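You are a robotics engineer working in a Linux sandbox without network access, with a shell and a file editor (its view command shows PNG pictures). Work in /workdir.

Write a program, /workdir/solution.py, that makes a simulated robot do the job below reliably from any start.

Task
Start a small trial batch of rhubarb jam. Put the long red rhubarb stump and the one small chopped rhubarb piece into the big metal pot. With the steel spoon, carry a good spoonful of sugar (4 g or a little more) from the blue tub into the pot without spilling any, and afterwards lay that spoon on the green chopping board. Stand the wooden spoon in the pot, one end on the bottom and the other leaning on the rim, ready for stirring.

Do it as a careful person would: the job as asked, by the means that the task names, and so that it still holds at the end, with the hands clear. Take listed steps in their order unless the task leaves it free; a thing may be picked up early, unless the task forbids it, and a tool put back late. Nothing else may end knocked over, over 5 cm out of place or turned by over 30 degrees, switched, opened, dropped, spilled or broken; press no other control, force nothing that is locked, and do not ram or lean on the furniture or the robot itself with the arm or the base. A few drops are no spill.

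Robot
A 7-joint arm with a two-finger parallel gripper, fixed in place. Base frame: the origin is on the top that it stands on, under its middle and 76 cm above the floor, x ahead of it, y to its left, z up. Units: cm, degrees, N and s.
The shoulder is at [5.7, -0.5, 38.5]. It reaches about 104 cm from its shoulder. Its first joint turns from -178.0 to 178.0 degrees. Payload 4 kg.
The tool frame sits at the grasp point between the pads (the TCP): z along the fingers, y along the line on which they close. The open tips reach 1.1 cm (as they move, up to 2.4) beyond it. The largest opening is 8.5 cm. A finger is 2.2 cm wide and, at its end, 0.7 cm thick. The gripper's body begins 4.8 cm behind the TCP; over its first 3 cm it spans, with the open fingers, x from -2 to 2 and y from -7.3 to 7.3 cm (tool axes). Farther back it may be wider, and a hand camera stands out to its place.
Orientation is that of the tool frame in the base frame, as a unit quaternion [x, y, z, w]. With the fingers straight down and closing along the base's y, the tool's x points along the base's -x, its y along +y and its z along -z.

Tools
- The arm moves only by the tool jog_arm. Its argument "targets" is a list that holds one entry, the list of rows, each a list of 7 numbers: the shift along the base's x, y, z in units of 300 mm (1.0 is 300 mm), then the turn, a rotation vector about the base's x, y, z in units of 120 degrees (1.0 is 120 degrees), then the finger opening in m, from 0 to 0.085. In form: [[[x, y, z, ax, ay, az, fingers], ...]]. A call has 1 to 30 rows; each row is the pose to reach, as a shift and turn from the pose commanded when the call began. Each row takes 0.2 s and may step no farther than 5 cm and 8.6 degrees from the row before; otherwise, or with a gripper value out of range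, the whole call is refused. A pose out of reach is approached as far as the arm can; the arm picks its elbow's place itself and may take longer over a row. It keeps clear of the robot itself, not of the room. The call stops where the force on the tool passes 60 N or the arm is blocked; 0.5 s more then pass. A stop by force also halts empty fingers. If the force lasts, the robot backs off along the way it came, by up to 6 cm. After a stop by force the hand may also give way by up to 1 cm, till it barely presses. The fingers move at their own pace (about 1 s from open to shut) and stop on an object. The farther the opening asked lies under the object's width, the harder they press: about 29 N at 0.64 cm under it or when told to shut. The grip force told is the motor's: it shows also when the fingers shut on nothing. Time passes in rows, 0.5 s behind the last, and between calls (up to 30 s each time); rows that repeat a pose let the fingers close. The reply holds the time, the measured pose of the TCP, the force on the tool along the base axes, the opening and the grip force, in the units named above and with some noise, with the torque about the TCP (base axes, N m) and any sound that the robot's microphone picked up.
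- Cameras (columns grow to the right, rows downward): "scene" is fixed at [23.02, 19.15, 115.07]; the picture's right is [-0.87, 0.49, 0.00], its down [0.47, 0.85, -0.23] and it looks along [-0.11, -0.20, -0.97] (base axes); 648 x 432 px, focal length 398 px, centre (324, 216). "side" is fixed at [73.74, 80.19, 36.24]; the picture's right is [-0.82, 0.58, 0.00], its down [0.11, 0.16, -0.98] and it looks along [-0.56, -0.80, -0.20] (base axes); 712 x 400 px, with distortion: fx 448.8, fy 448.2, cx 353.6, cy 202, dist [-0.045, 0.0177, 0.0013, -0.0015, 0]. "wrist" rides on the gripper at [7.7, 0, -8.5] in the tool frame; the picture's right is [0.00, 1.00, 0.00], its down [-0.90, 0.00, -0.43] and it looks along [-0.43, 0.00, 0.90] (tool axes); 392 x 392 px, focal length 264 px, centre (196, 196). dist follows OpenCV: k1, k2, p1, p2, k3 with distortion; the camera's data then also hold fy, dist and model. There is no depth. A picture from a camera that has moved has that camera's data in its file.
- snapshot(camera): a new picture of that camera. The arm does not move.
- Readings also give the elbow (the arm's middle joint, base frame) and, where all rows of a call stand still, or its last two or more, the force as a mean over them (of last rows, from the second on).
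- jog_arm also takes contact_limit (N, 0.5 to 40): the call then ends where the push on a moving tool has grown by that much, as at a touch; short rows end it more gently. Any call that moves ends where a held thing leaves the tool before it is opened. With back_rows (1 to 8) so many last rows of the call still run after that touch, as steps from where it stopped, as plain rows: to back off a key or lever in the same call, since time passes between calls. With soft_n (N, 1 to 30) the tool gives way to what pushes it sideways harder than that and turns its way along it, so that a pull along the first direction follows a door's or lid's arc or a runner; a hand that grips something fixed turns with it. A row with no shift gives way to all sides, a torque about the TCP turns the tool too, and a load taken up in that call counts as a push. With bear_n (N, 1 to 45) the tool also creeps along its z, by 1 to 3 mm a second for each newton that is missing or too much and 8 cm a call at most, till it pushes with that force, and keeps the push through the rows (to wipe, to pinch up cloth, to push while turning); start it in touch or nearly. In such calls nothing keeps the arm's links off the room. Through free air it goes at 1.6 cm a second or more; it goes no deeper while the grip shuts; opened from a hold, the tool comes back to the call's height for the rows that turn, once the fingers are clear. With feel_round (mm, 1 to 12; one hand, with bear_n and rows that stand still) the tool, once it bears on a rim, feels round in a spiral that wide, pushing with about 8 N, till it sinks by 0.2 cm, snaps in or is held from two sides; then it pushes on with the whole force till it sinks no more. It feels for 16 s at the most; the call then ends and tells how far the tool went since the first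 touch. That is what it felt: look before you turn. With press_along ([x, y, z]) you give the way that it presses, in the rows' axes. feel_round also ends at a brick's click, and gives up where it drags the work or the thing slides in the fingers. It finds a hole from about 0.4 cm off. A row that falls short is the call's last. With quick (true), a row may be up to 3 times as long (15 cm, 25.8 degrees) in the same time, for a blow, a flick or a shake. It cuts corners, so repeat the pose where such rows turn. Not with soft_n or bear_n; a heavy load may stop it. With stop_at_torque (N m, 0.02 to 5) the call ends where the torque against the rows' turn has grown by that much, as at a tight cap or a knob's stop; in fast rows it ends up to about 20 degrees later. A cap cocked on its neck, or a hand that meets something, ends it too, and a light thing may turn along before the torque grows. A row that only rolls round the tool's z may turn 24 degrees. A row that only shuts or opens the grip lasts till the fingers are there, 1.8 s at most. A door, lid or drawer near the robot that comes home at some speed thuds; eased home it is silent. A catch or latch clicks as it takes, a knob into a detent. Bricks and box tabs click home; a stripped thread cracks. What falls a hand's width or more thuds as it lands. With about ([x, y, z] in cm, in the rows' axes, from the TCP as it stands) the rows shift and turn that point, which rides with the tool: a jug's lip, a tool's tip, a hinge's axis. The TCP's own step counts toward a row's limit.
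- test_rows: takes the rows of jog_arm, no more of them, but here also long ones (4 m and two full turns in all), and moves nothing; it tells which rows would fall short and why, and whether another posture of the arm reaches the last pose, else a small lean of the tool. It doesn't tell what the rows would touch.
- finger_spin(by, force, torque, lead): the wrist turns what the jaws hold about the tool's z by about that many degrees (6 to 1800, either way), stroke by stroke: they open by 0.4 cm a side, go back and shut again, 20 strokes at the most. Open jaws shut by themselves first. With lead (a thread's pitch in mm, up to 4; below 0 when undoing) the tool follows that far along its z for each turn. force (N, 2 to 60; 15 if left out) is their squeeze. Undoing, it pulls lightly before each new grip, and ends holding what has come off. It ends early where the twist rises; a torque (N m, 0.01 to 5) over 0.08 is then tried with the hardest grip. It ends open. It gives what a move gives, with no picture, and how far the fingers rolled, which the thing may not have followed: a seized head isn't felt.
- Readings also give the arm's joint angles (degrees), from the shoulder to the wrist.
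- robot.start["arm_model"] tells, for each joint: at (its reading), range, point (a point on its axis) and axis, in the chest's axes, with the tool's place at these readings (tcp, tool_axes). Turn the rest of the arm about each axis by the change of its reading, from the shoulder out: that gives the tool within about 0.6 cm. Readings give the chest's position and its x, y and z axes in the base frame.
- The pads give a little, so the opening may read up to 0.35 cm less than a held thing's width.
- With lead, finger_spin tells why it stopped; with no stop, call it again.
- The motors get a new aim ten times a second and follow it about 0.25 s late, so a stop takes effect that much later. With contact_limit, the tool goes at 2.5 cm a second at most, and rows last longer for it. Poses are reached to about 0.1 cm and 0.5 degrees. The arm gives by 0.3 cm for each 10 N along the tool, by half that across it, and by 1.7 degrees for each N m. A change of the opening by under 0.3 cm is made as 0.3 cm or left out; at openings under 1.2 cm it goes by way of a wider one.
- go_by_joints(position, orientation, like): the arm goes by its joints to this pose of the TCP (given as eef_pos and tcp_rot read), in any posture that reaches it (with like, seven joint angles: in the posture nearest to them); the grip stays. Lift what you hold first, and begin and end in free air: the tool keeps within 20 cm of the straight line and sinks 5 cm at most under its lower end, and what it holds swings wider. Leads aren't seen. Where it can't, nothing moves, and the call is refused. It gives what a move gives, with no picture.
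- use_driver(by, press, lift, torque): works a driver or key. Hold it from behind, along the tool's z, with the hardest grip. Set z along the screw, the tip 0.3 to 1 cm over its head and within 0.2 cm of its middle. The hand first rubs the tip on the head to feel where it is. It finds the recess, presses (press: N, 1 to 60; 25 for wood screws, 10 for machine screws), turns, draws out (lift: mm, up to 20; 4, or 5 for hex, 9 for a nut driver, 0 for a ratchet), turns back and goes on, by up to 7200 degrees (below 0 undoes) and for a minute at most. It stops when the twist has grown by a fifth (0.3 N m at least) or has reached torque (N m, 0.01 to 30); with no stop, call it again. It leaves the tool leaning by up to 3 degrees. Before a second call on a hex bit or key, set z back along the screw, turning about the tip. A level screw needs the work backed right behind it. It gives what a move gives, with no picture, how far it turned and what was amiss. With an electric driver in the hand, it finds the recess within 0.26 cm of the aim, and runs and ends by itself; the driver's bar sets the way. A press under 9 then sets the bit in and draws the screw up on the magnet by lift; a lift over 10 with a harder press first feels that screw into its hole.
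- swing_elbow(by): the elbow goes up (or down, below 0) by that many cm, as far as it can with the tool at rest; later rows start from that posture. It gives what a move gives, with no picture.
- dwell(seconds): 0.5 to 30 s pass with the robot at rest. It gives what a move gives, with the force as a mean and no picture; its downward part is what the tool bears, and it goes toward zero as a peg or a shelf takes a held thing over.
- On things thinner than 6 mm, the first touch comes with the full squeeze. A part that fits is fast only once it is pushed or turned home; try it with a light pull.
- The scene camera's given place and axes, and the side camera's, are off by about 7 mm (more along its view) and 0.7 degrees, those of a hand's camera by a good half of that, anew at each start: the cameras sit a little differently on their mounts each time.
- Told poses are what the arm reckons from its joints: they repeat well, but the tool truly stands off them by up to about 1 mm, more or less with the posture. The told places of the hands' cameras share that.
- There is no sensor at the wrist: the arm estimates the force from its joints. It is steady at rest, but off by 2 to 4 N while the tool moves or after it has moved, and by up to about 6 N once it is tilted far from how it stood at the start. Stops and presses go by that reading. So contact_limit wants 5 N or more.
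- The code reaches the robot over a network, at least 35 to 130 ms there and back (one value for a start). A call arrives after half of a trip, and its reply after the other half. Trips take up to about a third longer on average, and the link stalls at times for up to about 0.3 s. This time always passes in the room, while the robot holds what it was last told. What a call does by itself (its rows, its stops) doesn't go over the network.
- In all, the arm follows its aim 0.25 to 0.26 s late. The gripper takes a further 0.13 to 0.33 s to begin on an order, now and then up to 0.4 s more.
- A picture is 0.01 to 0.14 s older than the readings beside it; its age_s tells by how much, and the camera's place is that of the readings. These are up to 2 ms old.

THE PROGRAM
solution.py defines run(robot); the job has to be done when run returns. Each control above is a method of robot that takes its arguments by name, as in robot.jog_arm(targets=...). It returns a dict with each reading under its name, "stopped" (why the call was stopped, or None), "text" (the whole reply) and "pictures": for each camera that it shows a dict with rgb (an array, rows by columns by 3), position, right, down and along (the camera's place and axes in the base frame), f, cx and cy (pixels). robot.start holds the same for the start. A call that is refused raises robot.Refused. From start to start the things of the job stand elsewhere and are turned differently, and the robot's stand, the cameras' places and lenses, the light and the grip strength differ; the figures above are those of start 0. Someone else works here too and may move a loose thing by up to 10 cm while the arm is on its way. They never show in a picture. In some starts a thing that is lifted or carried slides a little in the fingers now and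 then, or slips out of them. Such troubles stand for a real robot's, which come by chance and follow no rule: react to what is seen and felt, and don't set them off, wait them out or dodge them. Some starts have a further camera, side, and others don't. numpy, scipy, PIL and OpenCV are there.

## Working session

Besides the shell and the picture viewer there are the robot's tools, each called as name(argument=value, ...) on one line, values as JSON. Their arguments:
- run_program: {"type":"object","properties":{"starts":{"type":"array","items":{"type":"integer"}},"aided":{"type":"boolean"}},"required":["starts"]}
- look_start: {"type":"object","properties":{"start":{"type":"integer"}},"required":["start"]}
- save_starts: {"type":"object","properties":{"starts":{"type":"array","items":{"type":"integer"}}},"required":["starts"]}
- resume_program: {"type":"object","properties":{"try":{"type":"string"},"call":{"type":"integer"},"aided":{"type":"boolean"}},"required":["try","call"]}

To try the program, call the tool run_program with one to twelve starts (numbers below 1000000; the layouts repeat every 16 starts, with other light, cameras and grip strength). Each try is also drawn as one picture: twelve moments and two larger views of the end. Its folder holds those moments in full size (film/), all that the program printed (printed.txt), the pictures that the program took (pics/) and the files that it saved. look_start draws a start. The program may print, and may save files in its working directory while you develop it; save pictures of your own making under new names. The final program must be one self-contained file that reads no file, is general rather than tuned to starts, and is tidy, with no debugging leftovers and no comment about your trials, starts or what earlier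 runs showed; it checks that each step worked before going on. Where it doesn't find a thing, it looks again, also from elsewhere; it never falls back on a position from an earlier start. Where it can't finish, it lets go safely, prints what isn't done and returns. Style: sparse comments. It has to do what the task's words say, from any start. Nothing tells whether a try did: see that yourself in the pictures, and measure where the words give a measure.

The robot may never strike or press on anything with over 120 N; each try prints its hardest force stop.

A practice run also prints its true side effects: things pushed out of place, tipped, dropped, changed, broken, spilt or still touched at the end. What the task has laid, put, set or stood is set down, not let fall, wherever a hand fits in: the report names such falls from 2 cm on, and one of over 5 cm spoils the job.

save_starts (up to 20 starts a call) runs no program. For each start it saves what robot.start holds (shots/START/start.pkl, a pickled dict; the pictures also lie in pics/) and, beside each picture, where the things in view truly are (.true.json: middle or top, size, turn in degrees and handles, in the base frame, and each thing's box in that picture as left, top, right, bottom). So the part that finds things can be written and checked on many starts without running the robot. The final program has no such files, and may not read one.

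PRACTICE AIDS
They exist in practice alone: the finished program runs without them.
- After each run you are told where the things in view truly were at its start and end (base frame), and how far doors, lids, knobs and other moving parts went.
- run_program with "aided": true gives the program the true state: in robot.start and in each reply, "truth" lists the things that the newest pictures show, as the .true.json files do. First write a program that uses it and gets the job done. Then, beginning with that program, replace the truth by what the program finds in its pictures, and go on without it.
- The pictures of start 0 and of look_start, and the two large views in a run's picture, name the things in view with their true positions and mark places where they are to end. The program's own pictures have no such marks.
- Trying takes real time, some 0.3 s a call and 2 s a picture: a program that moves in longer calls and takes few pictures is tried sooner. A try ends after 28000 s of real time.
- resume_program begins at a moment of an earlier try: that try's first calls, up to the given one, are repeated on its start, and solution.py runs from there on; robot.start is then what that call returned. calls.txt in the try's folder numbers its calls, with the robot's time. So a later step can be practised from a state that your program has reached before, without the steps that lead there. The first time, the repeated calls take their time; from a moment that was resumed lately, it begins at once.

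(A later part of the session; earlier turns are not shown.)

View /workdir/pics/a.png

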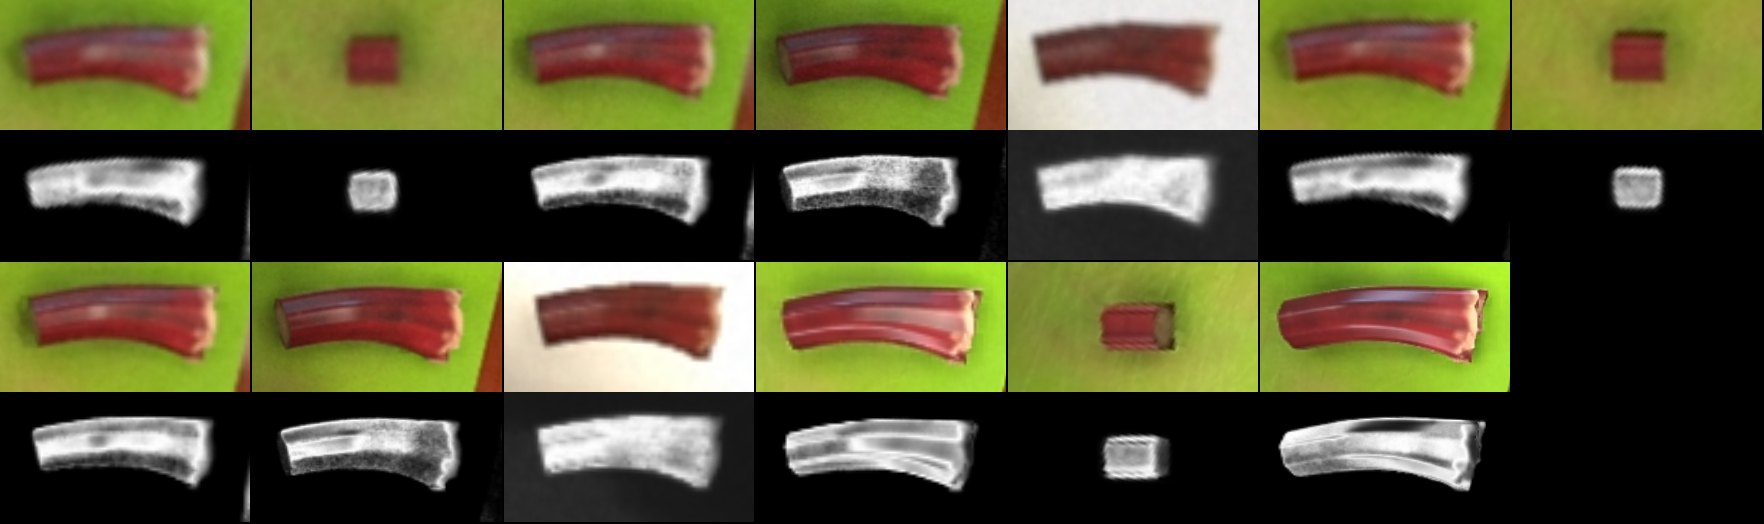

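```bash
cd /workdir && wc -l src/*.py && cat src/a_geom.py src/b_plan.py
```

```text
  143 src/a_geom.py
  323 src/b_plan.py
  140 src/c_view.py
  265 src/d_eyes.py
  462 src/e_cook.py
 1333 total
"""Start a trial batch of rhubarb jam. Lengths are in cm, angles in degrees, poses are 4 x 4 matrices."""
import contextlib
import itertools

import cv2
import numpy as np
from scipy import ndimage
from scipy.sparse.csgraph import connected_components
from scipy.spatial import cKDTree
from scipy.spatial.transform import Rotation as Rot

STUMP, PIECE, STEEL, WOOD = "rhubarb stump", "rhubarb piece", "steel spoon", "wooden spoon"
POT, TUB, BOARD = "pot", "sugar tub", "chopping board"
HANDLES, TABLE = "pot handles", "table"

POT_R, POT_LIP, POT_H, POT_FLOOR = 11.5, 12.05, 16.0, 0.5
TUB_R, TUB_LIP, TUB_H = 6.1, 6.33, 14.5
BOARD_H = 0.8
BOARD_HALF = np.array([14.9, 10.15])

# Outlines of the things as they lie: place along the length, half width, height of that edge.
SHAPES = {
    STUMP: np.array([[-3.8, 1.1, 1.0], [0, 1.1, 1.0], [3.8, 1.5, 1.0]]),
    PIECE: np.array([[-1.05, 0.95, 1.0], [1.05, 0.95, 1.0]]),
    STEEL: np.array([[-9.4, .35, .3], [-8.6, .66, .2], [-7, .68, .2], [-4.7, .6, .45], [-2, .48, .95],
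                     [.5, .36, 1.45], [2.2, .3, 1.75], [3.35, .33, 1.55], [3.7, .75, 1.55], [4.5, 1.53, 1.55],
                     [5.4, 1.85, 1.55], [6.3, 1.93, 1.5], [7.5, 1.72, 1.5], [8.5, 1.32, 1.5], [9.4, .55, 1.5]]),
    WOOD: np.array([[-14.95, .55, .6], [5.8, .55, .7], [7, 1.1, .9], [8.5, 2.05, 1.1], [10.8, 2.4, 1.2],
                    [13, 1.95, 1.3], [14.4, 1.1, 1.3], [14.95, .4, 1.3]]),
}
STEEL_TIP = np.array([9.45, 0, 1.15])
WOOD_TIP = np.array([14.8, 0, 0.8])

BASE_AXIS = np.array([6.0, 0.0])
FINGER_REACH = 2.35
OPEN = 8.5
TRAVEL_Z = 18.0
SURVEY_Z = 56.0

# The fingers' opening on the way to a thing, and the least and most that they may read once they hold it.
GRASPS = {STUMP: (5.5, 1.2, 3.8), PIECE: (5.0, 1.2, 3.2), STEEL: (3.6, 0.35, 1.6), WOOD: (3.8, 0.6, 1.8)}
# The steel spoon's tip over the pot: ahead, height, pitch.
POUR = np.array([(0, 27, 0), (0, 17, 8), (0, 12, 30), (0, 11, 62), (-0.5, 11.5, 95)])
LEAST_SUGAR, MOST_SUGAR = 4.8, 9.0
EXIT_PITCH = 44


class Setback(Exception):
    """A step went wrong and may be tried again."""


class NoWay(Setback):
    """The arm can't get there."""


def shift(x, y=None, z=None):
    T = np.eye(4)
    T[:3, 3] = x if y is None else (x, y, z)
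    return T


def spin(axis, deg):
    T = np.eye(4)
    i, j = (axis + 1) % 3, (axis + 2) % 3
    T[i, i] = T[j, j] = np.cos(np.radians(deg))
    T[j, i] = np.sin(np.radians(deg))
    T[i, j] = -T[j, i]
    return T


def placed(x, y, z, yaw=0.0, pitch=0.0):
    return shift(x, y, z) @ spin(2, yaw) @ spin(1, pitch)


def poses_of(x, y, z, yaw, pitch=0.0):
    """Like placed, for arrays."""
    T = np.tile(np.eye(4), (len(x), 1, 1))
    T[:, :3, :3] = Rot.from_euler("ZY", np.column_stack(np.broadcast_arrays(yaw, pitch)), degrees=True).as_matrix()
    T[:, :3, 3] = np.column_stack(np.broadcast_arrays(x, y, z))
    return T


def hand_at(x, y, z, yaw, lean=0.0):
    """Fingers down with the camera on the side of yaw; lean swings the fingertips to that side."""
    return placed(x, y, z, yaw, -lean) @ spin(0, 180)


def raised(T, dz):
    return shift(0, 0, dz) @ T


def apply(T, pts):
    return pts @ np.swapaxes(T[..., :3, :3], -1, -2) + T[..., None, :3, 3]


def yaw_of(T):
    return np.degrees(np.arctan2(T[1, 0], T[0, 0]))


def heading(deg):
    return np.stack([np.cos(np.radians(deg)), np.sin(np.radians(deg))], -1)


def wrap(deg):
    return (deg + 180) % 360 - 180


def norm(v):
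    return np.linalg.norm(v, axis=-1)


def between(A, B, step, turn):
    """Poses after A up to B, for one pair or a batch, in steps no longer than given."""
    A, B = A.reshape(-1, 4, 4), B.reshape(-1, 4, 4)
    move = B[:, :3, 3] - A[:, :3, 3]
    swing = Rot.from_matrix(B[:, :3, :3] @ A[:, :3, :3].transpose(0, 2, 1)).as_rotvec()
    n = int(np.ceil(max(norm(move).max() / step, np.degrees(norm(swing).max()) / turn, 1e-6)))
    out = np.repeat(A[:, None], n, 1)
    for k in range(n):
        out[:, k, :3, 3] += move * (k + 1) / n
        out[:, k, :3, :3] = Rot.from_rotvec(swing * (k + 1) / n).as_matrix() @ A[:, :3, :3]
    return out


def section(name, s):
    shape = SHAPES[name]
    return np.interp(s, shape[:, 0], shape[:, 1]), np.interp(s, shape[:, 0], shape[:, 2])


def balls_of(name, T):
    """A thing at pose T as balls: x, y, z, radius."""
    half = SHAPES[name][-1, 0]
    s = np.linspace(0.7 - half, half - 0.7, int(half) + 2)
    width, height = section(name, s)
    return np.column_stack([apply(T, np.column_stack([s, 0 * s, height])), width])


def leaning(pot, feet, bearings):
    """Poses of the wooden spoon with its tip on the pot's bottom at feet and its handle on the rim."""
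    past = (feet * heading(bearings)).sum(-1)
    run, rise = past + np.sqrt(POT_R ** 2 - norm(feet) ** 2 + past ** 2) - 0.3, POT_H - POT_FLOOR
    pitch = np.degrees(np.arctan2(rise, run) + np.arcsin(WOOD_TIP[2] / np.hypot(rise, run)))
    return poses_of(*(pot[:2, 3] + feet).T, POT_FLOOR, bearings, pitch) @ shift(-WOOD_TIP)


class Kinematics:
    def __init__(self, start):
        model = start["arm_model"]
        chest = np.array(start["chest axes"], float).T
        origin = np.array(start["chest position"], float)
        self.zero = np.array(model["at"], float)
        self.limits = np.array(model["range"], float)
        self.points = np.array(model["point"], float) @ chest.T + origin
        axes = np.array(model["axis"], float) @ chest.T
        self.axes = axes / norm(axes)[:, None]
        self.tcp = chest @ np.array(model["tcp"], float) + origin
        self.tool = Rot.from_matrix(chest @ np.array(model["tool_axes"], float).T).as_matrix()
        self.cross = np.array([[[0, -z, y], [z, 0, -x], [-y, x, 0]] for x, y, z in self.axes])

    def forward(self, q):
        """Joint points, joint axes and tool pose for each posture."""
        a = np.radians(np.reshape(q, (-1, 7)) - self.zero)[..., None, None]
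        turns = np.eye(3) + np.sin(a) * self.cross + (1 - np.cos(a)) * (self.cross @ self.cross)
        T = np.tile(np.eye(4), (len(a), 1, 1))
        R, t = T[:, :3, :3], T[:, :3, 3]
        points, axes = np.empty((2, len(a), 7, 3))
        for j in range(7):
            points[:, j], axes[:, j] = R @ self.points[j] + t, R @ self.axes[j]
            R = R @ turns[:, j]
            t = points[:, j] - R @ self.points[j]
        T[:, :3, :3], T[:, :3, 3] = R @ self.tool, R @ self.tcp + t
        return points, axes, T

    def solve(self, q, goal, rounds):
        """Least joint motion toward the goals; also tells which were reached."""
        for _ in range(rounds):
            points, axes, T = self.forward(q)
            swing = Rot.from_matrix(goal[:, :3, :3] @ T[:, :3, :3].transpose(0, 2, 1)).as_rotvec()
            error = np.hstack([(goal[:, :3, 3] - T[:, :3, 3]) / 30, swing])
            J = np.concatenate([np.cross(axes, T[:, None, :3, 3] - points) / 30, axes], 2)
            step = J @ np.linalg.solve(J.transpose(0, 2, 1) @ J + 1e-4 * np.eye(6), error[..., None])
            q = q + np.degrees(step[..., 0]).clip(-25, 25)
        return q, norm(error) < 0.03

    def postures(self, goals):
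        """Postures for each goal over a fan of elbow places, with the index of their goal."""
        shoulder, elbow, wrist = self.points[[1, 3, 5]]
        upper, fore = norm(elbow - shoulder), norm(wrist - elbow)
        swings = np.radians([-60, -40, -20, 0, 20, 40, 60])
        index = np.repeat(np.arange(len(goals)), len(swings))
        swing = np.tile(swings, len(goals))[:, None]
        G = goals[index]
        reach = G[:, :3, 3] - G[:, :3, 2] * norm(self.tcp - wrist) - (*BASE_AXIS, shoulder[2])
        span = norm(reach).clip(upper - fore + 1, upper + fore - 0.1)[:, None]
        along = reach / norm(reach)[:, None]
        side = np.cross(along, [1e-6, 0, 1])
        side /= norm(side)[:, None]
        near = (upper ** 2 - fore ** 2 + span ** 2) / (2 * span)
        out = np.cos(swing) * np.cross(side, along) + np.sin(swing) * side
        arm = near * along + np.sqrt(upper ** 2 - near ** 2) * out
        q1, q2 = np.arctan2(arm[:, 1], arm[:, 0]), np.arccos(arm[:, 2] / upper)
        lower = Rot.from_euler("ZY", np.column_stack([q1, q2])).inv().apply(span * along - arm)
        q3, q4 = np.arctan2(lower[:, 1], lower[:, 0]), np.arccos((lower[:, 2] / fore).clip(-1, 1))
        R = (Rot.from_euler("ZY", np.column_stack([q1, q2])) * Rot.from_euler("ZY", np.column_stack([q3, q4])))
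        W = R.inv().as_matrix() @ G[:, :3, :3] @ spin(2, 180)[:3, :3]
        q5, q6 = np.arctan2(W[:, 1, 2], W[:, 0, 2]), np.arccos(W[:, 2, 2].clip(-1, 1))
        q7 = np.arctan2(W[:, 2, 1], -W[:, 2, 0])
        q = np.degrees(np.column_stack([q1, q2, -q3, q4, -q5, q6, -q7]))
        q = np.vstack([q, q * [1, -1, 1, 1, 1, 1, 1] + [180, 0, 180, 0, 0, 0, 0]])
        q = wrap(np.vstack([q, q * [1, 1, 1, 1, 1, -1, 1] + [0, 0, 0, 0, 180, 0, 180]]))
        index = np.tile(index, 4)
        keep = (abs(q[:, 2]) < 110) & (abs(q[:, 4]) < 110) & (self.slack(q) > 0)
        if not keep.any():
            return q[keep], index[keep]
        q, reached = self.solve(q[keep], goals[index[keep]], 5)
        return q[reached], index[keep][reached]

    def slack(self, q):
        room = np.minimum(q - self.limits[:, 0], self.limits[:, 1] - q)
        return (room * [1, 1, 1, 5, 1, 1, 1]).min(-1)


def hand_balls(gap):
    """The hand's body and its fingertips as balls in the tool frame."""
    body = [(0, 0, -31, 6.3), (0, 0, -26, 5), (0, 0, -21, 4.4), (0, 0, -16.5, 4.4), (0, 0, -12, 4.2),
            (0, 0, -7.8, 3.2), (8.1, 0, -9.7, 2), (5, 0, -11.2, 1.3), (5.6, 0, -15.5, 2.3), (-4.1, 0, -10.2, 2.4)]
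    tips = []
    for s in (-1, 1):
        body += [(5.6, 3 * s, -15.5, 2.3), (0, 3.5 * s, -9, 2.2), (0, s * (4.1 + 0.15 * gap), -6.7, 2.2),
                 (0, s * (gap / 2 + 1.7), -3.4, 2)]
        tips += [(x, s * (gap / 2 + 0.5), z, 0.8) for x in (-0.5, 0.5) for z in (-0.5, 1.6)]
    return np.array(body, float), np.array(tips, float)


class Room:
    """Distances to the robot's own stand and to what has been seen on the table."""

    def __init__(self):
        self.things, self.lost = {}, {}
        self.clutter = None

    def lose(self, name):
        if name in self.things:
            self.lost[name] = self.things.pop(name)

    def put(self, name, T):
        if name == POT and POT in self.things:
            for content in [other for other in SHAPES if self.in_pot(other)]:
                self.things[content] = shift(T[:3, 3] - self.things[POT][:3, 3]) @ self.things[content]
        if name in (POT, TUB) and self.clutter:
            cells = self.clutter.data
            own = (norm(cells[:, :2] - T[:2, 3]) < (20 if name == POT else 10)) & (cells[:, 2] < 22)
            self.clutter = cKDTree(cells[~own])
        self.things[name] = T

    def in_pot(self, name):
        return name in self.things and norm(self.things[name][:2, 3] - self.things[POT][:2, 3]) < POT_R

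    def on_board(self, name):
        balls = balls_of(name, np.linalg.inv(self.things[BOARD]) @ self.things[name])
        return bool((abs(balls[:, :2]) < BOARD_HALF).all())

    @staticmethod
    def post(p, xy, radius, low, high):
        out = np.stack([norm(p[..., :2] - xy) - radius, np.maximum(low - p[..., 2], p[..., 2] - high)])
        return np.hypot(*out.clip(0)) + out.max(0).clip(None, 0)

    def to_stand(self, p):
        plate = abs(p - [0.95, 4.3, 8.4]) - [10.7, 17.6, 1.7]
        return np.min([norm(plate.clip(0)) + plate.max(-1).clip(None, 0), self.post(p, (0, 0), 11, -5, 7),
                       self.post(p, (-6, 16.5), 3, 7, 80), self.post(p, (-4, 16.5), 9, 73, 100)], 0)

    def to_column(self, p):
        return np.minimum(self.post(p, BASE_AXIS, 5.5, 7, 30), self.post(p, BASE_AXIS, 7, 27, 44))

    def to_all(self, p, ignore):
        d = [self.to_stand(p)]
        for name, T in self.things.items():
            if name == ignore or name == BOARD:
                continue
            if name in (POT, TUB):
                radius, height, taper = (POT_R, POT_H, 0) if name == POT else (TUB_R, TUB_H, 0.1)
                wall = radius - taper * (height - p[..., 2]).clip(0)
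                d.append(np.hypot(norm(p[..., :2] - T[:2, 3]) - wall, (p[..., 2] - height).clip(0)) - 0.15)
            if name == POT:
                local = abs(apply(np.linalg.inv(T), p.reshape(-1, 3)).reshape(p.shape) - [0, 0, 14.6])
                d.append(norm((abs(local - [14.3, 0, 0]) - [2.7, 5, 1]).clip(0)))
            if name in SHAPES:
                balls = balls_of(name, T)
                far, which = cKDTree(balls[:, :3]).query(p)
                d.append(far - balls[which, 3])
        if self.clutter is not None:
            d.append(self.clutter.query(p, distance_upper_bound=14)[0] - 1.0)
        return np.min(d, 0)


class Planner:
    MARGIN = 1.0

    def __init__(self, kin, room):
        self.kin, self.room = kin, room
        self.rng = np.random.default_rng(0)

    def hand_clearance(self, T, gap, load, ignore):
        body, tips = hand_balls(gap)
        tips = tips if load is None else np.vstack([tips, load])
        balls = np.vstack([body, tips])
        p = apply(T, balls[:, :3])
        d = np.minimum(self.room.to_all(p, ignore), self.room.to_column(p)) - balls[:, 3]
        above = p[..., 2] - balls[:, 3]
        n = len(body)
        return np.minimum(np.minimum(d, above)[..., :n].min(-1), d[..., n:].min(-1) + 0.7), above.min(-1)

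    def arm_clearance(self, points):
        shoulder, elbow, wrist = points[:, 1, None], points[:, 3, None], points[:, 5, None]
        upper = shoulder + np.linspace(0.25, 1, 6)[:, None] * (elbow - shoulder)
        fore = elbow + np.linspace(0.2, 0.8, 4)[:, None] * (wrist - elbow)
        p = np.concatenate([upper, fore], 1)
        radius = np.array([5.2, 5, 5, 5, 5.5, 7, 5.5, 5, 4.8, 5])
        return (np.minimum(self.room.to_all(p, None), p[..., 2]) - radius).min(-1)

    def rank(self, options, gap, now, load=None, ignore=None, stay=False, most=250):
        """Options are (cost, key poses, note). Gives the workable ones, best first, as
        (cost, key poses, note, first posture); with stay they have to start from the posture now."""
        if not options:
            return []
        keys = np.array([o[1] for o in options])
        cost = np.array([o[0] for o in options], float)
        live = np.flatnonzero(self.hand_clearance(keys, gap, load, ignore)[0].min(1) > self.MARGIN)
        if not len(live):
            return []
        keys = keys[live]
        poses = np.concatenate([keys[:, :1]] + [between(keys[:, k], keys[:, k + 1], 3, 10)
                                                for k in range(keys.shape[1] - 1)], 1)
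        clear = self.hand_clearance(poses, gap, load, ignore)[0]
        cost = cost[live] + 1.5 * (4 - clear).clip(0).mean(1) + 0.5 * (4 - clear.min(1)).clip(0)
        cost[clear.min(1) <= self.MARGIN] = np.inf
        order = np.argsort(cost)[:np.isfinite(cost).sum()]
        for first in range(0, len(order), most):
            batch = order[first:first + most]
            if stay:
                start, which = np.tile(now, (len(batch), 1)), np.arange(len(batch))
            else:
                start, which = self.kin.postures(poses[batch, 0])
            which = batch[which]
            total = cost[which] + self.follow(start, poses, which)
            total += (abs(start - now) * [1, 1, 0.7, 1, 0.5, 0.7, 0.5]).sum(1) / 200
            ranked = [(total[i], keys[which[i]], options[live[which[i]]][2], start[i])
                      for i in np.argsort(total)[:np.isfinite(total).sum()]]
            if ranked:
                return ranked
        return []

    def follow(self, q, poses, which):
        """What it costs each posture to follow its poses; infinite where it can't."""
        cost = np.full(len(q), np.inf)
        live, worst = np.arange(len(q)), np.zeros(len(q))
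        for k in range(poses.shape[1]):
            if not len(live):
                return cost
            new, reached = self.kin.solve(q, poses[which[live], k], 3)
            points = self.kin.forward(new)[0]
            slack, clear = self.kin.slack(new), self.arm_clearance(points)
            behind = (-12 - points[:, 3, 0]).clip(0) / 3
            strain = (25 - slack).clip(0) / 12 + (5 - clear).clip(0) / 2 + (new[:, [2, 4]] ** 2).sum(1) / 9000 + behind
            good = reached & (slack > 5) & (clear > self.MARGIN) & (abs(new - q).max(1) < 32)
            q, live, worst = new[good], live[good], np.maximum(worst, strain)[good]
        cost[live] = worst
        return cost

    def route(self, start, goal, gap, load, floor):
        """Postures to pass on straight lines in joint space, or None."""
        def judge(q):
            points, _, T = self.kin.forward(q)
            clear, low = self.hand_clearance(T, gap, load, None)
            return np.minimum(clear, self.arm_clearance(points)), low, -T[:, 2, 2], T[:, :3, 3]

        clear, low, upright, ends = judge(np.array([start, goal]))
        floor = min(low.min() - 0.5, floor)

        def free(a, b, margin):
            q = np.linspace(a, b, int(abs(b - a).max() / 4) + 2)
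            c, z, up, tcp = judge(q)
            need = np.minimum(margin, (clear - 0.3 + 0.2 * norm(tcp[:, None] - ends)).min(1))
            return bool(((c > need) & (z > floor) & (up > upright.min() - 0.25)).all())

        for margin, spread, count in ((3.5, 12, 1), (3.5, 25, 1), (3.5, 25, 2), (1.5, 20, 1), (1.5, 35, 2)):
            if free(start, goal, margin):
                return [goal]
            share = np.sort(self.rng.uniform(0.1, 0.9, (300, count, 1)), 1)
            vias = start + share * (goal - start) + self.rng.normal(0, spread, (300, count, 7))
            c, z, _, _ = judge(vias)
            good = ((c > margin) & (z > floor)).reshape(300, count) & (self.kin.slack(vias) > 5)
            routes = [np.vstack([start, v, goal]) for v in vias[good.all(1)]]
            routes.sort(key=lambda r: norm(np.diff(judge(r)[3], axis=0)).sum() + norm(np.diff(r, axis=0)).sum() / 4)
            for r in routes[:40]:
                if all(free(a, b, margin) for a, b in zip(r, r[1:])):
                    return list(r[1:])
        return None


class Arm:
    def __init__(self, robot, room):
        self.robot, self.room = robot, room
        self.kin = Kinematics(robot.start)
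        self.aim = OPEN
        self.held = self.in_hand = None
        self.grams = 0
        self.note(robot.start)

    def note(self, reply):
        self.pose = shift(np.array(reply["eef_pos"], float))
        self.pose[:3, :3] = Rot.from_quat(reply["tcp_rot"]).as_matrix()
        self.q = np.array(reply["joint angles"], float)
        self.gap = reply["finger_gap"]
        self.stopped = reply["stopped"]
        if self.held and self.gap < 0.25:
            name, self.held, self.grams = self.held, None, 0
            self.room.lost[name] = self.pose @ self.in_hand
            raise Setback(f"the {name} slipped out of the fingers")

    def call(self, control, **arguments):
        try:
            self.note(control(**arguments))
        except self.robot.Refused as refusal:
            raise Setback(f"a move was refused: {refusal}")

    @property
    def load(self):
        return balls_of(self.held, self.in_hand) if self.held else None

    def send(self, poses, **options):
        rows = [[*(T[:3, 3] - self.pose[:3, 3]) / 30,
                 *Rot.from_matrix(T[:3, :3] @ self.pose[:3, :3].T).as_rotvec(degrees=True) / 120,
                 self.aim / 100] for T in poses]
        self.call(self.robot.jog_arm, targets=[np.array(rows).tolist()], **options)

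    def jog(self, keys, step=2.5, turn=6.0, touch=None, gap=None):
        """Follow key poses. With touch (N) a contact ends the move; tells whether one did."""
        self.aim = gap or self.aim
        keys = [self.pose, *keys]
        poses = np.concatenate([between(a, b, step, turn)[0] for a, b in zip(keys, keys[1:])])
        for part in np.array_split(poses, -(-len(poses) // 30)):
            self.send(part, **({"contact_limit": touch} if touch else {}))
            if self.stopped and touch:
                return True
            if self.stopped:
                raise Setback(f"the arm was stopped: {self.stopped}")
            if norm(self.pose[:3, 3] - part[-1][:3, 3]) > 1.0:
                raise Setback("the arm fell short of its aim")
        return False

    def fingers(self, gap):
        if gap != self.aim:
            self.aim = gap
            self.send([self.pose] * 3)

    def travel(self, route):
        for a, b in zip([self.q, *route], route):
            legs = int(np.ceil((abs(b - a) / [45, 45, 60, 45, 60, 45, 120]).max()))
            for q in np.linspace(a, b, legs + 1)[1:]:
                T = self.kin.forward(q)[2][0]
                self.call(self.robot.go_by_joints, position=T[:3, 3].tolist(), like=q.tolist(),
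                          orientation=Rot.from_matrix(T[:3, :3]).as_quat().tolist())
                if self.stopped:
                    raise Setback(f"the arm was stopped: {self.stopped}")
```

```bash
cd /workdir && cat src/c_view.py
```

```text
class View:
    """A picture with its camera; frame has the axes right, down, along."""

    def __init__(self, picture, hand):
        self.rgb = np.asarray(picture["rgb"], np.float32)
        self.frame = shift(np.array(picture["position"], float))
        axes = np.column_stack([picture[k] for k in ("right", "down", "along")])
        self.frame[:3, :3] = Rot.from_matrix(axes).as_matrix()
        self.focal = np.array([picture["f"], picture.get("fy", picture["f"])], float)
        self.centre = np.array([picture["cx"], picture["cy"]], float) - 0.5
        self.hand = hand
        self.usable = np.ones(self.rgb.shape[:2], np.uint8)
        self.depth = np.full(self.rgb.shape[:2], np.nan, np.float32)

    @property
    def eye(self):
        return self.frame[:3, 3]

    def project(self, p):
        local = (p - self.eye) @ self.frame[:3, :3]
        return local[..., :2] / local[..., 2:].clip(0.5) * self.focal + self.centre

    def rays(self, uv):
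        flat = (uv - self.centre) / self.focal
        return np.concatenate([flat, np.ones_like(flat[..., :1])], -1) @ self.frame[:3, :3].T

    def covered_by(self, corners):
        """The pixels behind the convex body with these corners."""
        mask = np.zeros(self.usable.shape, np.uint8)
        corners = corners[(corners - self.eye) @ self.frame[:3, 2] > 0.5]
        if len(corners):
            cv2.fillConvexPoly(mask, cv2.convexHull(self.project(corners).astype(np.int32)), 1)
        return mask > 0

    def adjust(self, offset, gap):
        """Shift the camera on its mount and mark the pixels that the hand hides."""
        self.frame[:3, 3] += self.hand[:3, :3] @ offset
        self.usable[:] = 1
        for side in (-1, 1):
            tip = 1.4 + (FINGER_REACH - 1.1) * np.sqrt(max(0, 1 - (gap / OPEN) ** 2))
            pad = box((-1.3, 1.3), (gap / 2 - 0.15, gap / 2 + 1.1), (-3, tip))
            link = np.vstack([box((-2, 2), (gap / 2 + 0.3, gap / 2 + 2.6), (tip - 5.5, tip - 4.2)),
                              box((-2, 2), (1.2, 6), (-6, -5.5))])
            back = np.vstack([box((-1, 1), (gap / 2, gap / 2 + 1.6), (tip - 1.2, tip - 1)), link])
            for part in (pad, link, back, box((-2, 2), (0, 4), (-6, -4.6))):
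                self.usable[self.covered_by(apply(self.hand, part * [1, side, 1]))] = 0


def box(*spans):
    return np.array(list(itertools.product(*spans)), float)


def sample(image, uv, outside=0):
    """The image's values at any array of pixel places."""
    flat = uv.reshape(-1, 2).astype(np.float32)
    grid = np.resize(flat, (len(flat) // 1024 + 1, 1024, 2))
    values = cv2.remap(image, grid, None, cv2.INTER_LINEAR, borderValue=(outside,) * 4)
    return values.reshape(-1, *image.shape[2:])[:len(flat)].reshape(uv.shape[:-1] + image.shape[2:])


def blur(image, sigma):
    return cv2.GaussianBlur(image, (0, 0), sigma)


def climb(score, start, spans, rounds=4, count=7):
    """Grid search that closes in on the best of score(candidates)."""
    best, spans = np.array(start, float), np.array(spans, float)
    for n in np.broadcast_to(count, rounds):
        candidates = best + box(*[np.linspace(-s, s, n if s else 1) for s in spans])
        values = score(candidates)
        best, spans = candidates[values.argmax()], spans * 2.4 / (n - 1)
    return best, values.max()


def mount_offset(views, gap):
    """How far the hand's camera sits off its told place, from the light side faces of the open pads."""
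    gray = np.log(np.mean([v.rgb.mean(2) for v in views], 0) + 8)
    inner, outer = gap / 2, gap / 2 + 0.7
    edges = [((1.1, y, z), (0, way, 0)) for y, way in ((inner, 1), (outer, -1)) for z in np.linspace(-2.4, 0.6, 10)]
    edges += [((1.1, y, -2.65), (0, 0, 1)) for y in np.linspace(inner + 0.15, outer - 0.15, 5)]
    places, inward = np.vstack([edges, np.array(edges) * [1, -1, 1]]).transpose(1, 0, 2)
    view, offset = views[0], np.zeros(3)
    for span, count, sigma, step in ((1.8, 31, 1.5, 0.1), (0.2, 9, 0.7, 0.05)):
        image = blur(gray, sigma)

        def score(offsets):
            inside, outside = (sample(image, view.project(apply(view.hand, places + k * inward - offsets[:, None])),
                                      np.nan) for k in (step, -step))
            return np.nan_to_num(np.tanh((inside - outside) / 0.3)).mean(1)

        offset, _ = climb(score, offset, [span] * 3, 2, (count, 5))
    return offset


def stereo(view, others, near, far):
    """Points that match between a view and others taken beside it; leaves their depths in the view."""
    def texture(v):
        image = blur(v.rgb, 0.6)
        return (image - blur(image, 3)) * v.usable[..., None]

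    def window(a, b):
        return cv2.blur(cv2.transform(a * b, np.ones((1, 3))), (7, 7))

    size = view.usable.shape[::-1]
    K = np.array([[view.focal[0], 0, view.centre[0]], [0, view.focal[1], view.centre[1]], [0, 0, 1]])
    baseline = max(norm(o.eye - view.eye) for o in others)
    inverse = np.arange(1 / far, 1 / near, 1 / (baseline * view.focal[0]))
    own = texture(view)
    power = window(own, own) + 4
    each = np.zeros((len(others), len(inverse), *view.usable.shape), np.float32)
    for other, scores in zip(others, each):
        image, move = texture(other), np.linalg.inv(other.frame) @ view.frame
        for k, w in enumerate(inverse):
            H = K @ (move[:3, :3] + np.outer(move[:3, 3], [0, 0, w])) @ np.linalg.inv(K)
            seen = cv2.warpPerspective(image, H, size, flags=cv2.INTER_LINEAR | cv2.WARP_INVERSE_MAP)
            scores[k] = window(own, seen) / np.sqrt(power * (window(seen, seen) + 4))
    scores = (each.mean(0) + each.min(0)) / 2
    best = scores[1:-1].argmax(0)[None] + 1
    before, top, after = (np.take_along_axis(scores, best + k, 0)[0] for k in (-1, 0, 1))
    rival = np.where(abs(np.arange(len(inverse))[:, None, None] - best) > 3, scores, -1).max(0)
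    good = (top > 0.62) & (top - rival > 0.06) & (top >= np.maximum(before, after)) & (view.usable > 0)
    level = np.where(good, best[0], -9).astype(np.int16)
    cv2.filterSpeckles(level, -9, 60, 1)
    rows, cols = np.nonzero(level >= 0)
    fine = (best[0] + (after - before) / (2 * (2 * top - before - after) + 1e-6))[rows, cols]
    view.depth[rows, cols] = depth = 1 / np.interp(fine, np.arange(len(inverse)), inverse)
    return view.eye + view.rays(np.column_stack([cols, rows])) * depth[:, None]


def solid_parts(points, views):
    """The points on a centimetre grid, without those that most views see through and without stray clusters."""
    beyond = np.array([sample(v.depth, v.project(points), np.nan) - (points - v.eye) @ v.frame[:3, 2] for v in views])
    points = points[(abs(beyond) < 3).sum(0) > (beyond > 3).sum(0)]
    cells, counts = np.unique(np.round(points), axis=0, return_counts=True)
    cells = cells[counts >= 2]
    links = cKDTree(cells).sparse_distance_matrix(cKDTree(cells), 2.1)
    labels = connected_components(links)[1]
    return cells[np.bincount(labels)[labels] >= 20]
```

```bash
cd /workdir && cat src/d_eyes.py
```

```text
def ring(radius, z):
    return np.column_stack([radius * heading(np.arange(0, 360, 6)), np.full(60, z)])


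def outline(corners, count):
    """Points spread along a counter-clockwise polygon, and the inward direction at each."""
    corners = np.vstack([corners, corners[:1]])
    length = np.cumsum([0, *norm(np.diff(corners, axis=0))])
    marks = (np.arange(count) + 0.5) * length[-1] / count
    points, ahead = (np.column_stack([np.interp(marks + d, length, c) for c in corners.T]) for d in (0, 0.02))
    inward = np.cross([0, 0, 1], ahead - points)
    return points, inward / norm(inward)[:, None]


def both_sides(shape):
    return np.vstack([shape * [1, -1, 1], shape[::-1]])


OUTLINES = {name: outline(both_sides(shape), 40 + 6 * int(shape[-1, 0])) for name, shape in SHAPES.items()}
OUTLINES[STUMP] = outline(np.array([[-3.7, -1.3, 1], [-1.5, -1.1, 1], [0, -1.05, 1], [1.5, -1.25, 1], [3.3, -1.85, 1],
                                    [3.7, 0.95, 1], [0, 1.1, 1], [-2, 0.9, 1], [-3.9, 0.55, 1]]), 50)
OUTLINES[POT] = outline(ring(POT_LIP, POT_H), 90)
OUTLINES[TUB] = outline(ring(TUB_LIP, TUB_H), 70)
BAR = outline(both_sides(box((15.15, 16.45), (4,), (14.6,))), 30)
OUTLINES[HANDLES] = [np.vstack([part, part * [-1, -1, 1]]) for part in BAR]
OUTLINES[BOARD] = outline(both_sides(box((-1, 1), (1,), (1,)) * [*BOARD_HALF, BOARD_H]), 100)

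# Colours as the logarithms of red and of blue over green, and how far they may stray.
COLOURS = {STUMP: (0.62, 0, 0.45, 0.32), PIECE: (0.58, -0.03, 0.45, 0.35), STEEL: (0.02, 0, 0.4, 0.4),
           WOOD: (0.22, -0.38, 0.3, 0.3), POT: (0, -0.03, 0.35, 0.35), TUB: (-0.3, 0.25, 0.3, 0.3),
           BOARD: (-0.26, -1.15, 0.4, 0.55), HANDLES: (0, 0, 0.3, 0.3), TABLE: (0.62, -0.5, 0.4, 0.45)}
LEAST_FIT = 0.35


def tints(rgb):
    return cv2.transform(np.log(rgb + 8), np.array([[1, -1, 0], [0, -1, 1], [0, 0.6, 0]]))


def likeness(name, tint):
    red, blue, red_spread, blue_spread = COLOURS[name]
    return np.exp(-((tint[..., 0] - red) / red_spread) ** 2 - ((tint[..., 1] - blue) / blue_spread) ** 2)


def mean_of_seen(values):
    """The mean along the first axis without the gaps, and where there is one."""
    count = np.isfinite(values).sum(0)
    return np.nansum(values, 0) / count.clip(1), count > 0


class Matcher:
    """Scores poses by how much of a thing's outline shows as an edge with the thing's colour inside."""

    def __init__(self, name, sights, about, tolerance):
        self.name, self.sights = name, []
        self.points, self.inward = OUTLINES[name]
        points = apply(about, self.points).reshape(-1, 3)
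        for view, image in sights:
            pixel = norm(points.mean(0) - view.eye) / view.focal[0]
            step = max(tolerance, 1.3 * pixel)
            if np.isfinite(sample(image, view.project(points), np.nan)).any():
                soft = blur(np.nan_to_num(image), 0.4 * step / pixel)
                soft[ndimage.maximum_filter(np.isnan(image[..., 0]), int(step / pixel) + 2)] = np.nan
                self.sights.append((view, soft, step))

    def __call__(self, poses):
        points, inward = apply(poses, self.points), self.inward @ poses[:, :3, :3].transpose(0, 2, 1)
        values = np.full((max(1, len(self.sights)), *points.shape[:2]), np.nan)
        for value, (view, image, step) in zip(values, self.sights):
            inner, outer = (sample(image, view.project(points + k * inward), np.nan) for k in (step, -step))
            unrest = np.nan_to_num(norm(outer - np.roll(outer, 1, 1)))
            edge = np.tanh(norm(inner - outer) / 0.4) - 0.5 * np.tanh(unrest / 0.4)
            value[:] = edge * likeness(self.name, inner)
        value, seen = mean_of_seen(values)
        return value.sum(1) / np.sqrt(seen.sum(1).clip(1) * len(self.points))


class Eyes:
    def __init__(self, robot, arm, room):
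        self.robot, self.arm, self.room = robot, arm, room
        self.things = room.things
        self.mount = apply(np.linalg.inv(arm.pose), np.array([robot.start["pictures"]["wrist"]["position"]], float))
        self.offset, self.cast = np.zeros((2, 3), np.float32)
        self.not_bare = None

    def shoot(self):
        view = View(self.robot.snapshot(camera="wrist")["pictures"]["wrist"], self.arm.pose)
        view.adjust(self.offset, self.arm.gap)
        return view

    def calibrate(self, views):
        """Correct the camera's place and its colour cast by the look of the fingers."""
        offset = mount_offset(views, self.arm.gap)
        self.offset += offset
        for view in views:
            view.adjust(offset, self.arm.gap)
        self.cast[:2] = np.median(np.vstack([tints(v.rgb)[v.usable == 0] for v in views]), 0)[:2]

    def sight(self, view, name, low=True):
        """The view with its tints, blank where the robot or, for a low thing, anything else is in the way."""
        hidden = (view.usable == 0) | view.covered_by(box((-9.8, 11.7), (-13.3, 21.9), (6.7, 10.1)))
        others = {self.arm.held: view.hand @ self.arm.in_hand} if self.arm.held else {}
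        if low:
            others.update(self.things)
        for other, T in others.items():
            if other in SHAPES and other != name:
                balls = balls_of(other, T)
                for pair in zip(balls, balls[1:]):
                    hidden |= view.covered_by(np.vstack([b[:3] + ring(b[3] + 0.6, z) for b in pair for z in (-.6, .6)]))
            elif other == TUB:
                hidden |= view.covered_by(apply(T, np.vstack([ring(5, 0), ring(TUB_LIP, TUB_H)])))
            elif other == POT:
                floor, mouth = (view.covered_by(apply(T, ring(POT_R, z))) for z in (0, POT_H))
                body = apply(T, np.vstack([ring(POT_LIP, 0), ring(POT_LIP, POT_H)]))
                hidden |= view.covered_by(body) & ~(floor & mouth)
        if low and self.room.clutter:
            cells = self.room.clutter.data
            depth = (cells - view.eye) @ view.frame[:3, 2]
            specks = np.zeros_like(view.usable)
            for (u, v), d in zip(view.project(cells[depth > 5]), depth[depth > 5]):
                cv2.circle(specks, (int(u), int(v)), int(view.focal[0] / d) + 1, 1, -1)
            hidden |= specks > 0
        image = tints(view.rgb) - self.cast
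        image[hidden] = np.nan
        return view, image

    def support(self, name, xy):
        z = np.zeros(xy.shape[:-1])
        if name in SHAPES and BOARD in self.things:
            board = self.things[BOARD]
            z[(abs((xy - board[:2, 3]) @ board[:2, :2]) < BOARD_HALF).all(-1)] = BOARD_H
        if name in SHAPES and POT in self.things:
            z[norm(xy - self.things[POT][:2, 3]) < POT_R] = POT_FLOOR
        return z

    def candidates(self, name, sights, centre, reach, count=10):
        """Places and turns where the thing's colour shows in about its shape, on a map made of the views."""
        points, inward = OUTLINES[name]
        size = norm(points[:, :2]).max()
        cell = 0.4 if size > 5 else 0.3
        half, n = int(size / cell) + 1, int((reach + size) / cell)
        xy = centre + cell * np.moveaxis(np.mgrid[-n:n + 1, -n:n + 1], 0, -1)
        grid = np.dstack([xy, self.support(name, xy) + points[:, 2].mean()])
        like, seen = mean_of_seen([sample(blur(likeness(name, image), 0.8), view.project(grid), np.nan)
                                   for view, image in sights])
        slopes = np.nan_to_num(np.gradient(np.where(seen, like, np.nan))).astype(np.float32)
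        best, turn = np.zeros((2, *like.shape))
        for yaw in [0] if name in (POT, TUB) else np.arange(0, 360, min(15, 55 / size)):
            R = spin(2, yaw)[:2, :2]
            kernels = np.zeros((2 * half + 1, 2 * half + 1, 2), np.float32)
            np.add.at(kernels, tuple(np.round(R @ points[:, :2].T / cell).astype(int) + half), inward[:, :2] @ R.T)
            response = sum(cv2.filter2D(slopes[k], -1, kernels[..., k], borderType=cv2.BORDER_CONSTANT) for k in (0, 1))
            turn[response > best], best = yaw, np.maximum(best, response)
        peaks = (best == ndimage.maximum_filter(best, 7)) & (best > 0.3 * best.max()) & (norm(xy - centre) < reach)
        return np.column_stack([xy[peaks], turn[peaks]])[np.argsort(-best[peaks])[:count]]

    def fit(self, name, sights, start, near, tolerance, span):
        """The best pose around a start, and its score; what the pictures leave open stays as in near."""
        size = norm(OUTLINES[name][0][:, :2]).max()
        matcher = Matcher(name, sights, placed(*start[:2], 0, start[2]), tolerance)

        def score(c):
            value = matcher(poses_of(c[:, 0], c[:, 1], self.support(name, c[:, :2]), c[:, 2]))
            if near is None:
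                return value
            off = norm(c[:, :2] - near[:2, 3]) + abs(wrap(c[:, 2] - yaw_of(near))) * size / 60
            return value + 0.04 * np.exp(-off / 2)

        return climb(score, start, [span, span, 0 if name in (POT, TUB) else min(25, 60 * span / size)], 3, (7, 5, 5))

    def locate(self, name, views, near, reach):
        sights = [self.sight(view, name, name in SHAPES) for view in views]
        starts = [*self.candidates(name, sights, BASE_AXIS if near is None else near[:2, 3], reach)]
        if near is not None:
            starts.append(np.array([*near[:2, 3], yaw_of(near)]))
        if not starts:
            return None, 0
        rough = sorted((self.fit(name, sights, start, near, 0.35, 0.8) for start in starts), key=lambda f: -f[1])
        fine = [self.fit(name, sights, start, near, 0.25 if name == STUMP else 0.17, 0.3) for start, _ in rough[:2]]
        (x, y, yaw), value = max(fine, key=lambda f: f[1])
        return placed(x, y, self.support(name, np.array([[x, y]]))[0], yaw), value

    def find(self, name, views, near=None, reach=85):
        T, value = self.locate(name, views, near, reach)
        if value < LEAST_FIT:
            return False
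        if name == POT and (near is None or norm(T[:3, 3] - near[:3, 3]) > 1.2):
            turns = np.array([T @ spin(2, yaw) for yaw in range(0, 180, 2)])
            T = turns[Matcher(HANDLES, [self.sight(v, POT, False) for v in views], turns, 0.4)(turns).argmax()]
        elif name == POT:
            T[:3, :3] = near[:3, :3]
        self.room.put(name, T)
        return True

    def find_leaning(self, view):
        """Look for the wooden spoon standing in the pot."""
        pot = self.things[POT]
        grid = box(np.arange(-10, 10.1, 0.8), np.arange(-10, 10.1, 0.8), np.arange(0, 360, 3))
        grid = grid[(norm(grid[:, :2]) < 10) & ((grid[:, :2] * heading(grid[:, 2])).sum(1) > 0)]
        matcher = Matcher(WOOD, [self.sight(view, WOOD, False)], raised(pot, 8), 0.35)

        def score(c):
            return np.concatenate([matcher(leaning(pot, part[:, :2], part[:, 2])) for part in np.array_split(c, 10)])

        best, value = climb(score, grid[score(grid).argmax()], (0.6, 0.6, 3), 2)
        if value > LEAST_FIT:
            self.things[WOOD] = leaning(pot, best[None, :2], best[2:])[0]
        return value > LEAST_FIT

    def map_table(self, groups):
        """Note what stands up from the table, and where its top is not bare."""
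        middles = [group[1] for group in groups]
        points = np.vstack([stereo(b, [a, c], 13, 300) for a, b, c in groups])
        points = points[(points[:, 2] > 5.5) & (self.room.to_stand(points) > 3) & (self.room.to_column(points) > 4)]
        self.room.clutter = cKDTree(solid_parts(points, middles))
        for name in (POT, TUB):
            self.room.put(name, self.things[name])
        grid = box(np.arange(-80, 90, 0.7), np.arange(-85, 85, 0.7), (0,))
        like, _ = mean_of_seen([sample(likeness(TABLE, image), view.project(grid), np.nan)
                                for view, image in (self.sight(v, TABLE) for v in middles)])
        under_spoon = cKDTree(balls_of(STEEL, self.things[STEEL])[:, :3]).query(grid)[0] < 4
        self.not_bare = cKDTree(grid[(like < 0.35) & ~under_spoon])

    def bare_places(self, name, around):
        """Poses near a place where the thing would lie on the bare table with room about it."""
        x, y, yaw = box(np.arange(-28, 29, 4), np.arange(-28, 29, 4), np.arange(0, 360, 30)).T
        places = poses_of(x + around[0, 3], y + around[1, 3], 0, yaw)
        points = apply(places, balls_of(name, np.eye(4))[:, :3])
        free = (self.not_bare.query(points)[0] > 4.5) & (self.room.to_all(points, name) > 4)
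        return places[(free & (self.support(name, points[..., :2]) == 0)).all(1)]

    def check_hold(self):
        """Look how the steel spoon sits in the fingers, where it may slide and pivot."""
        view, in_hand = self.shoot(), self.arm.in_hand
        pinch = shift(apply(np.linalg.inv(in_hand), np.array([[0, 0, FINGER_REACH - 0.9]]))[0])
        matcher = Matcher(STEEL, [self.sight(view, STEEL, False)], view.hand @ in_hand, 0.1)

        def moved(c):
            slide, side, pitch = c.T
            pivot = pinch @ poses_of(0 * side, side, 0, 0, pitch) @ np.linalg.inv(pinch)
            return in_hand @ pivot @ poses_of(slide, 0, 0, 0 * slide)

        def score(c):
            return matcher(view.hand @ moved(c)) - abs(c) @ [0.01, 0, 0.002]

        grid = box(np.arange(-3, 3.1, 0.15), (-0.2, 0, 0.2), np.arange(-16, 25, 1.5))
        best, value = climb(score, grid[score(grid).argmax()], (0.25, 0.15, 2), 2)
        if value > 0.15:
            self.arm.in_hand = moved(best[None] * [1, 0, 1])[0]
        return view, view.hand @ moved(best[None])[0]

    def sugar_level(self, views):
        if not self.find(TUB, views, self.things[TUB], 13):
            self.room.lose(TUB)
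            raise Setback("the sugar tub is not where it was")
        points = stereo(views[1], views[::2], 12, 50)
        heights = points[norm(points[:, :2] - self.things[TUB][:2, 3]) < 4, 2]
        if len(heights) < 100 or not 5 < np.median(heights) < TUB_H:
            raise Setback("the sugar's level can't be made out")
        return np.median(heights) - 0.45

    def sugar_on_spoon(self):
        view, spoon = self.check_hold()
        return 6.0
```

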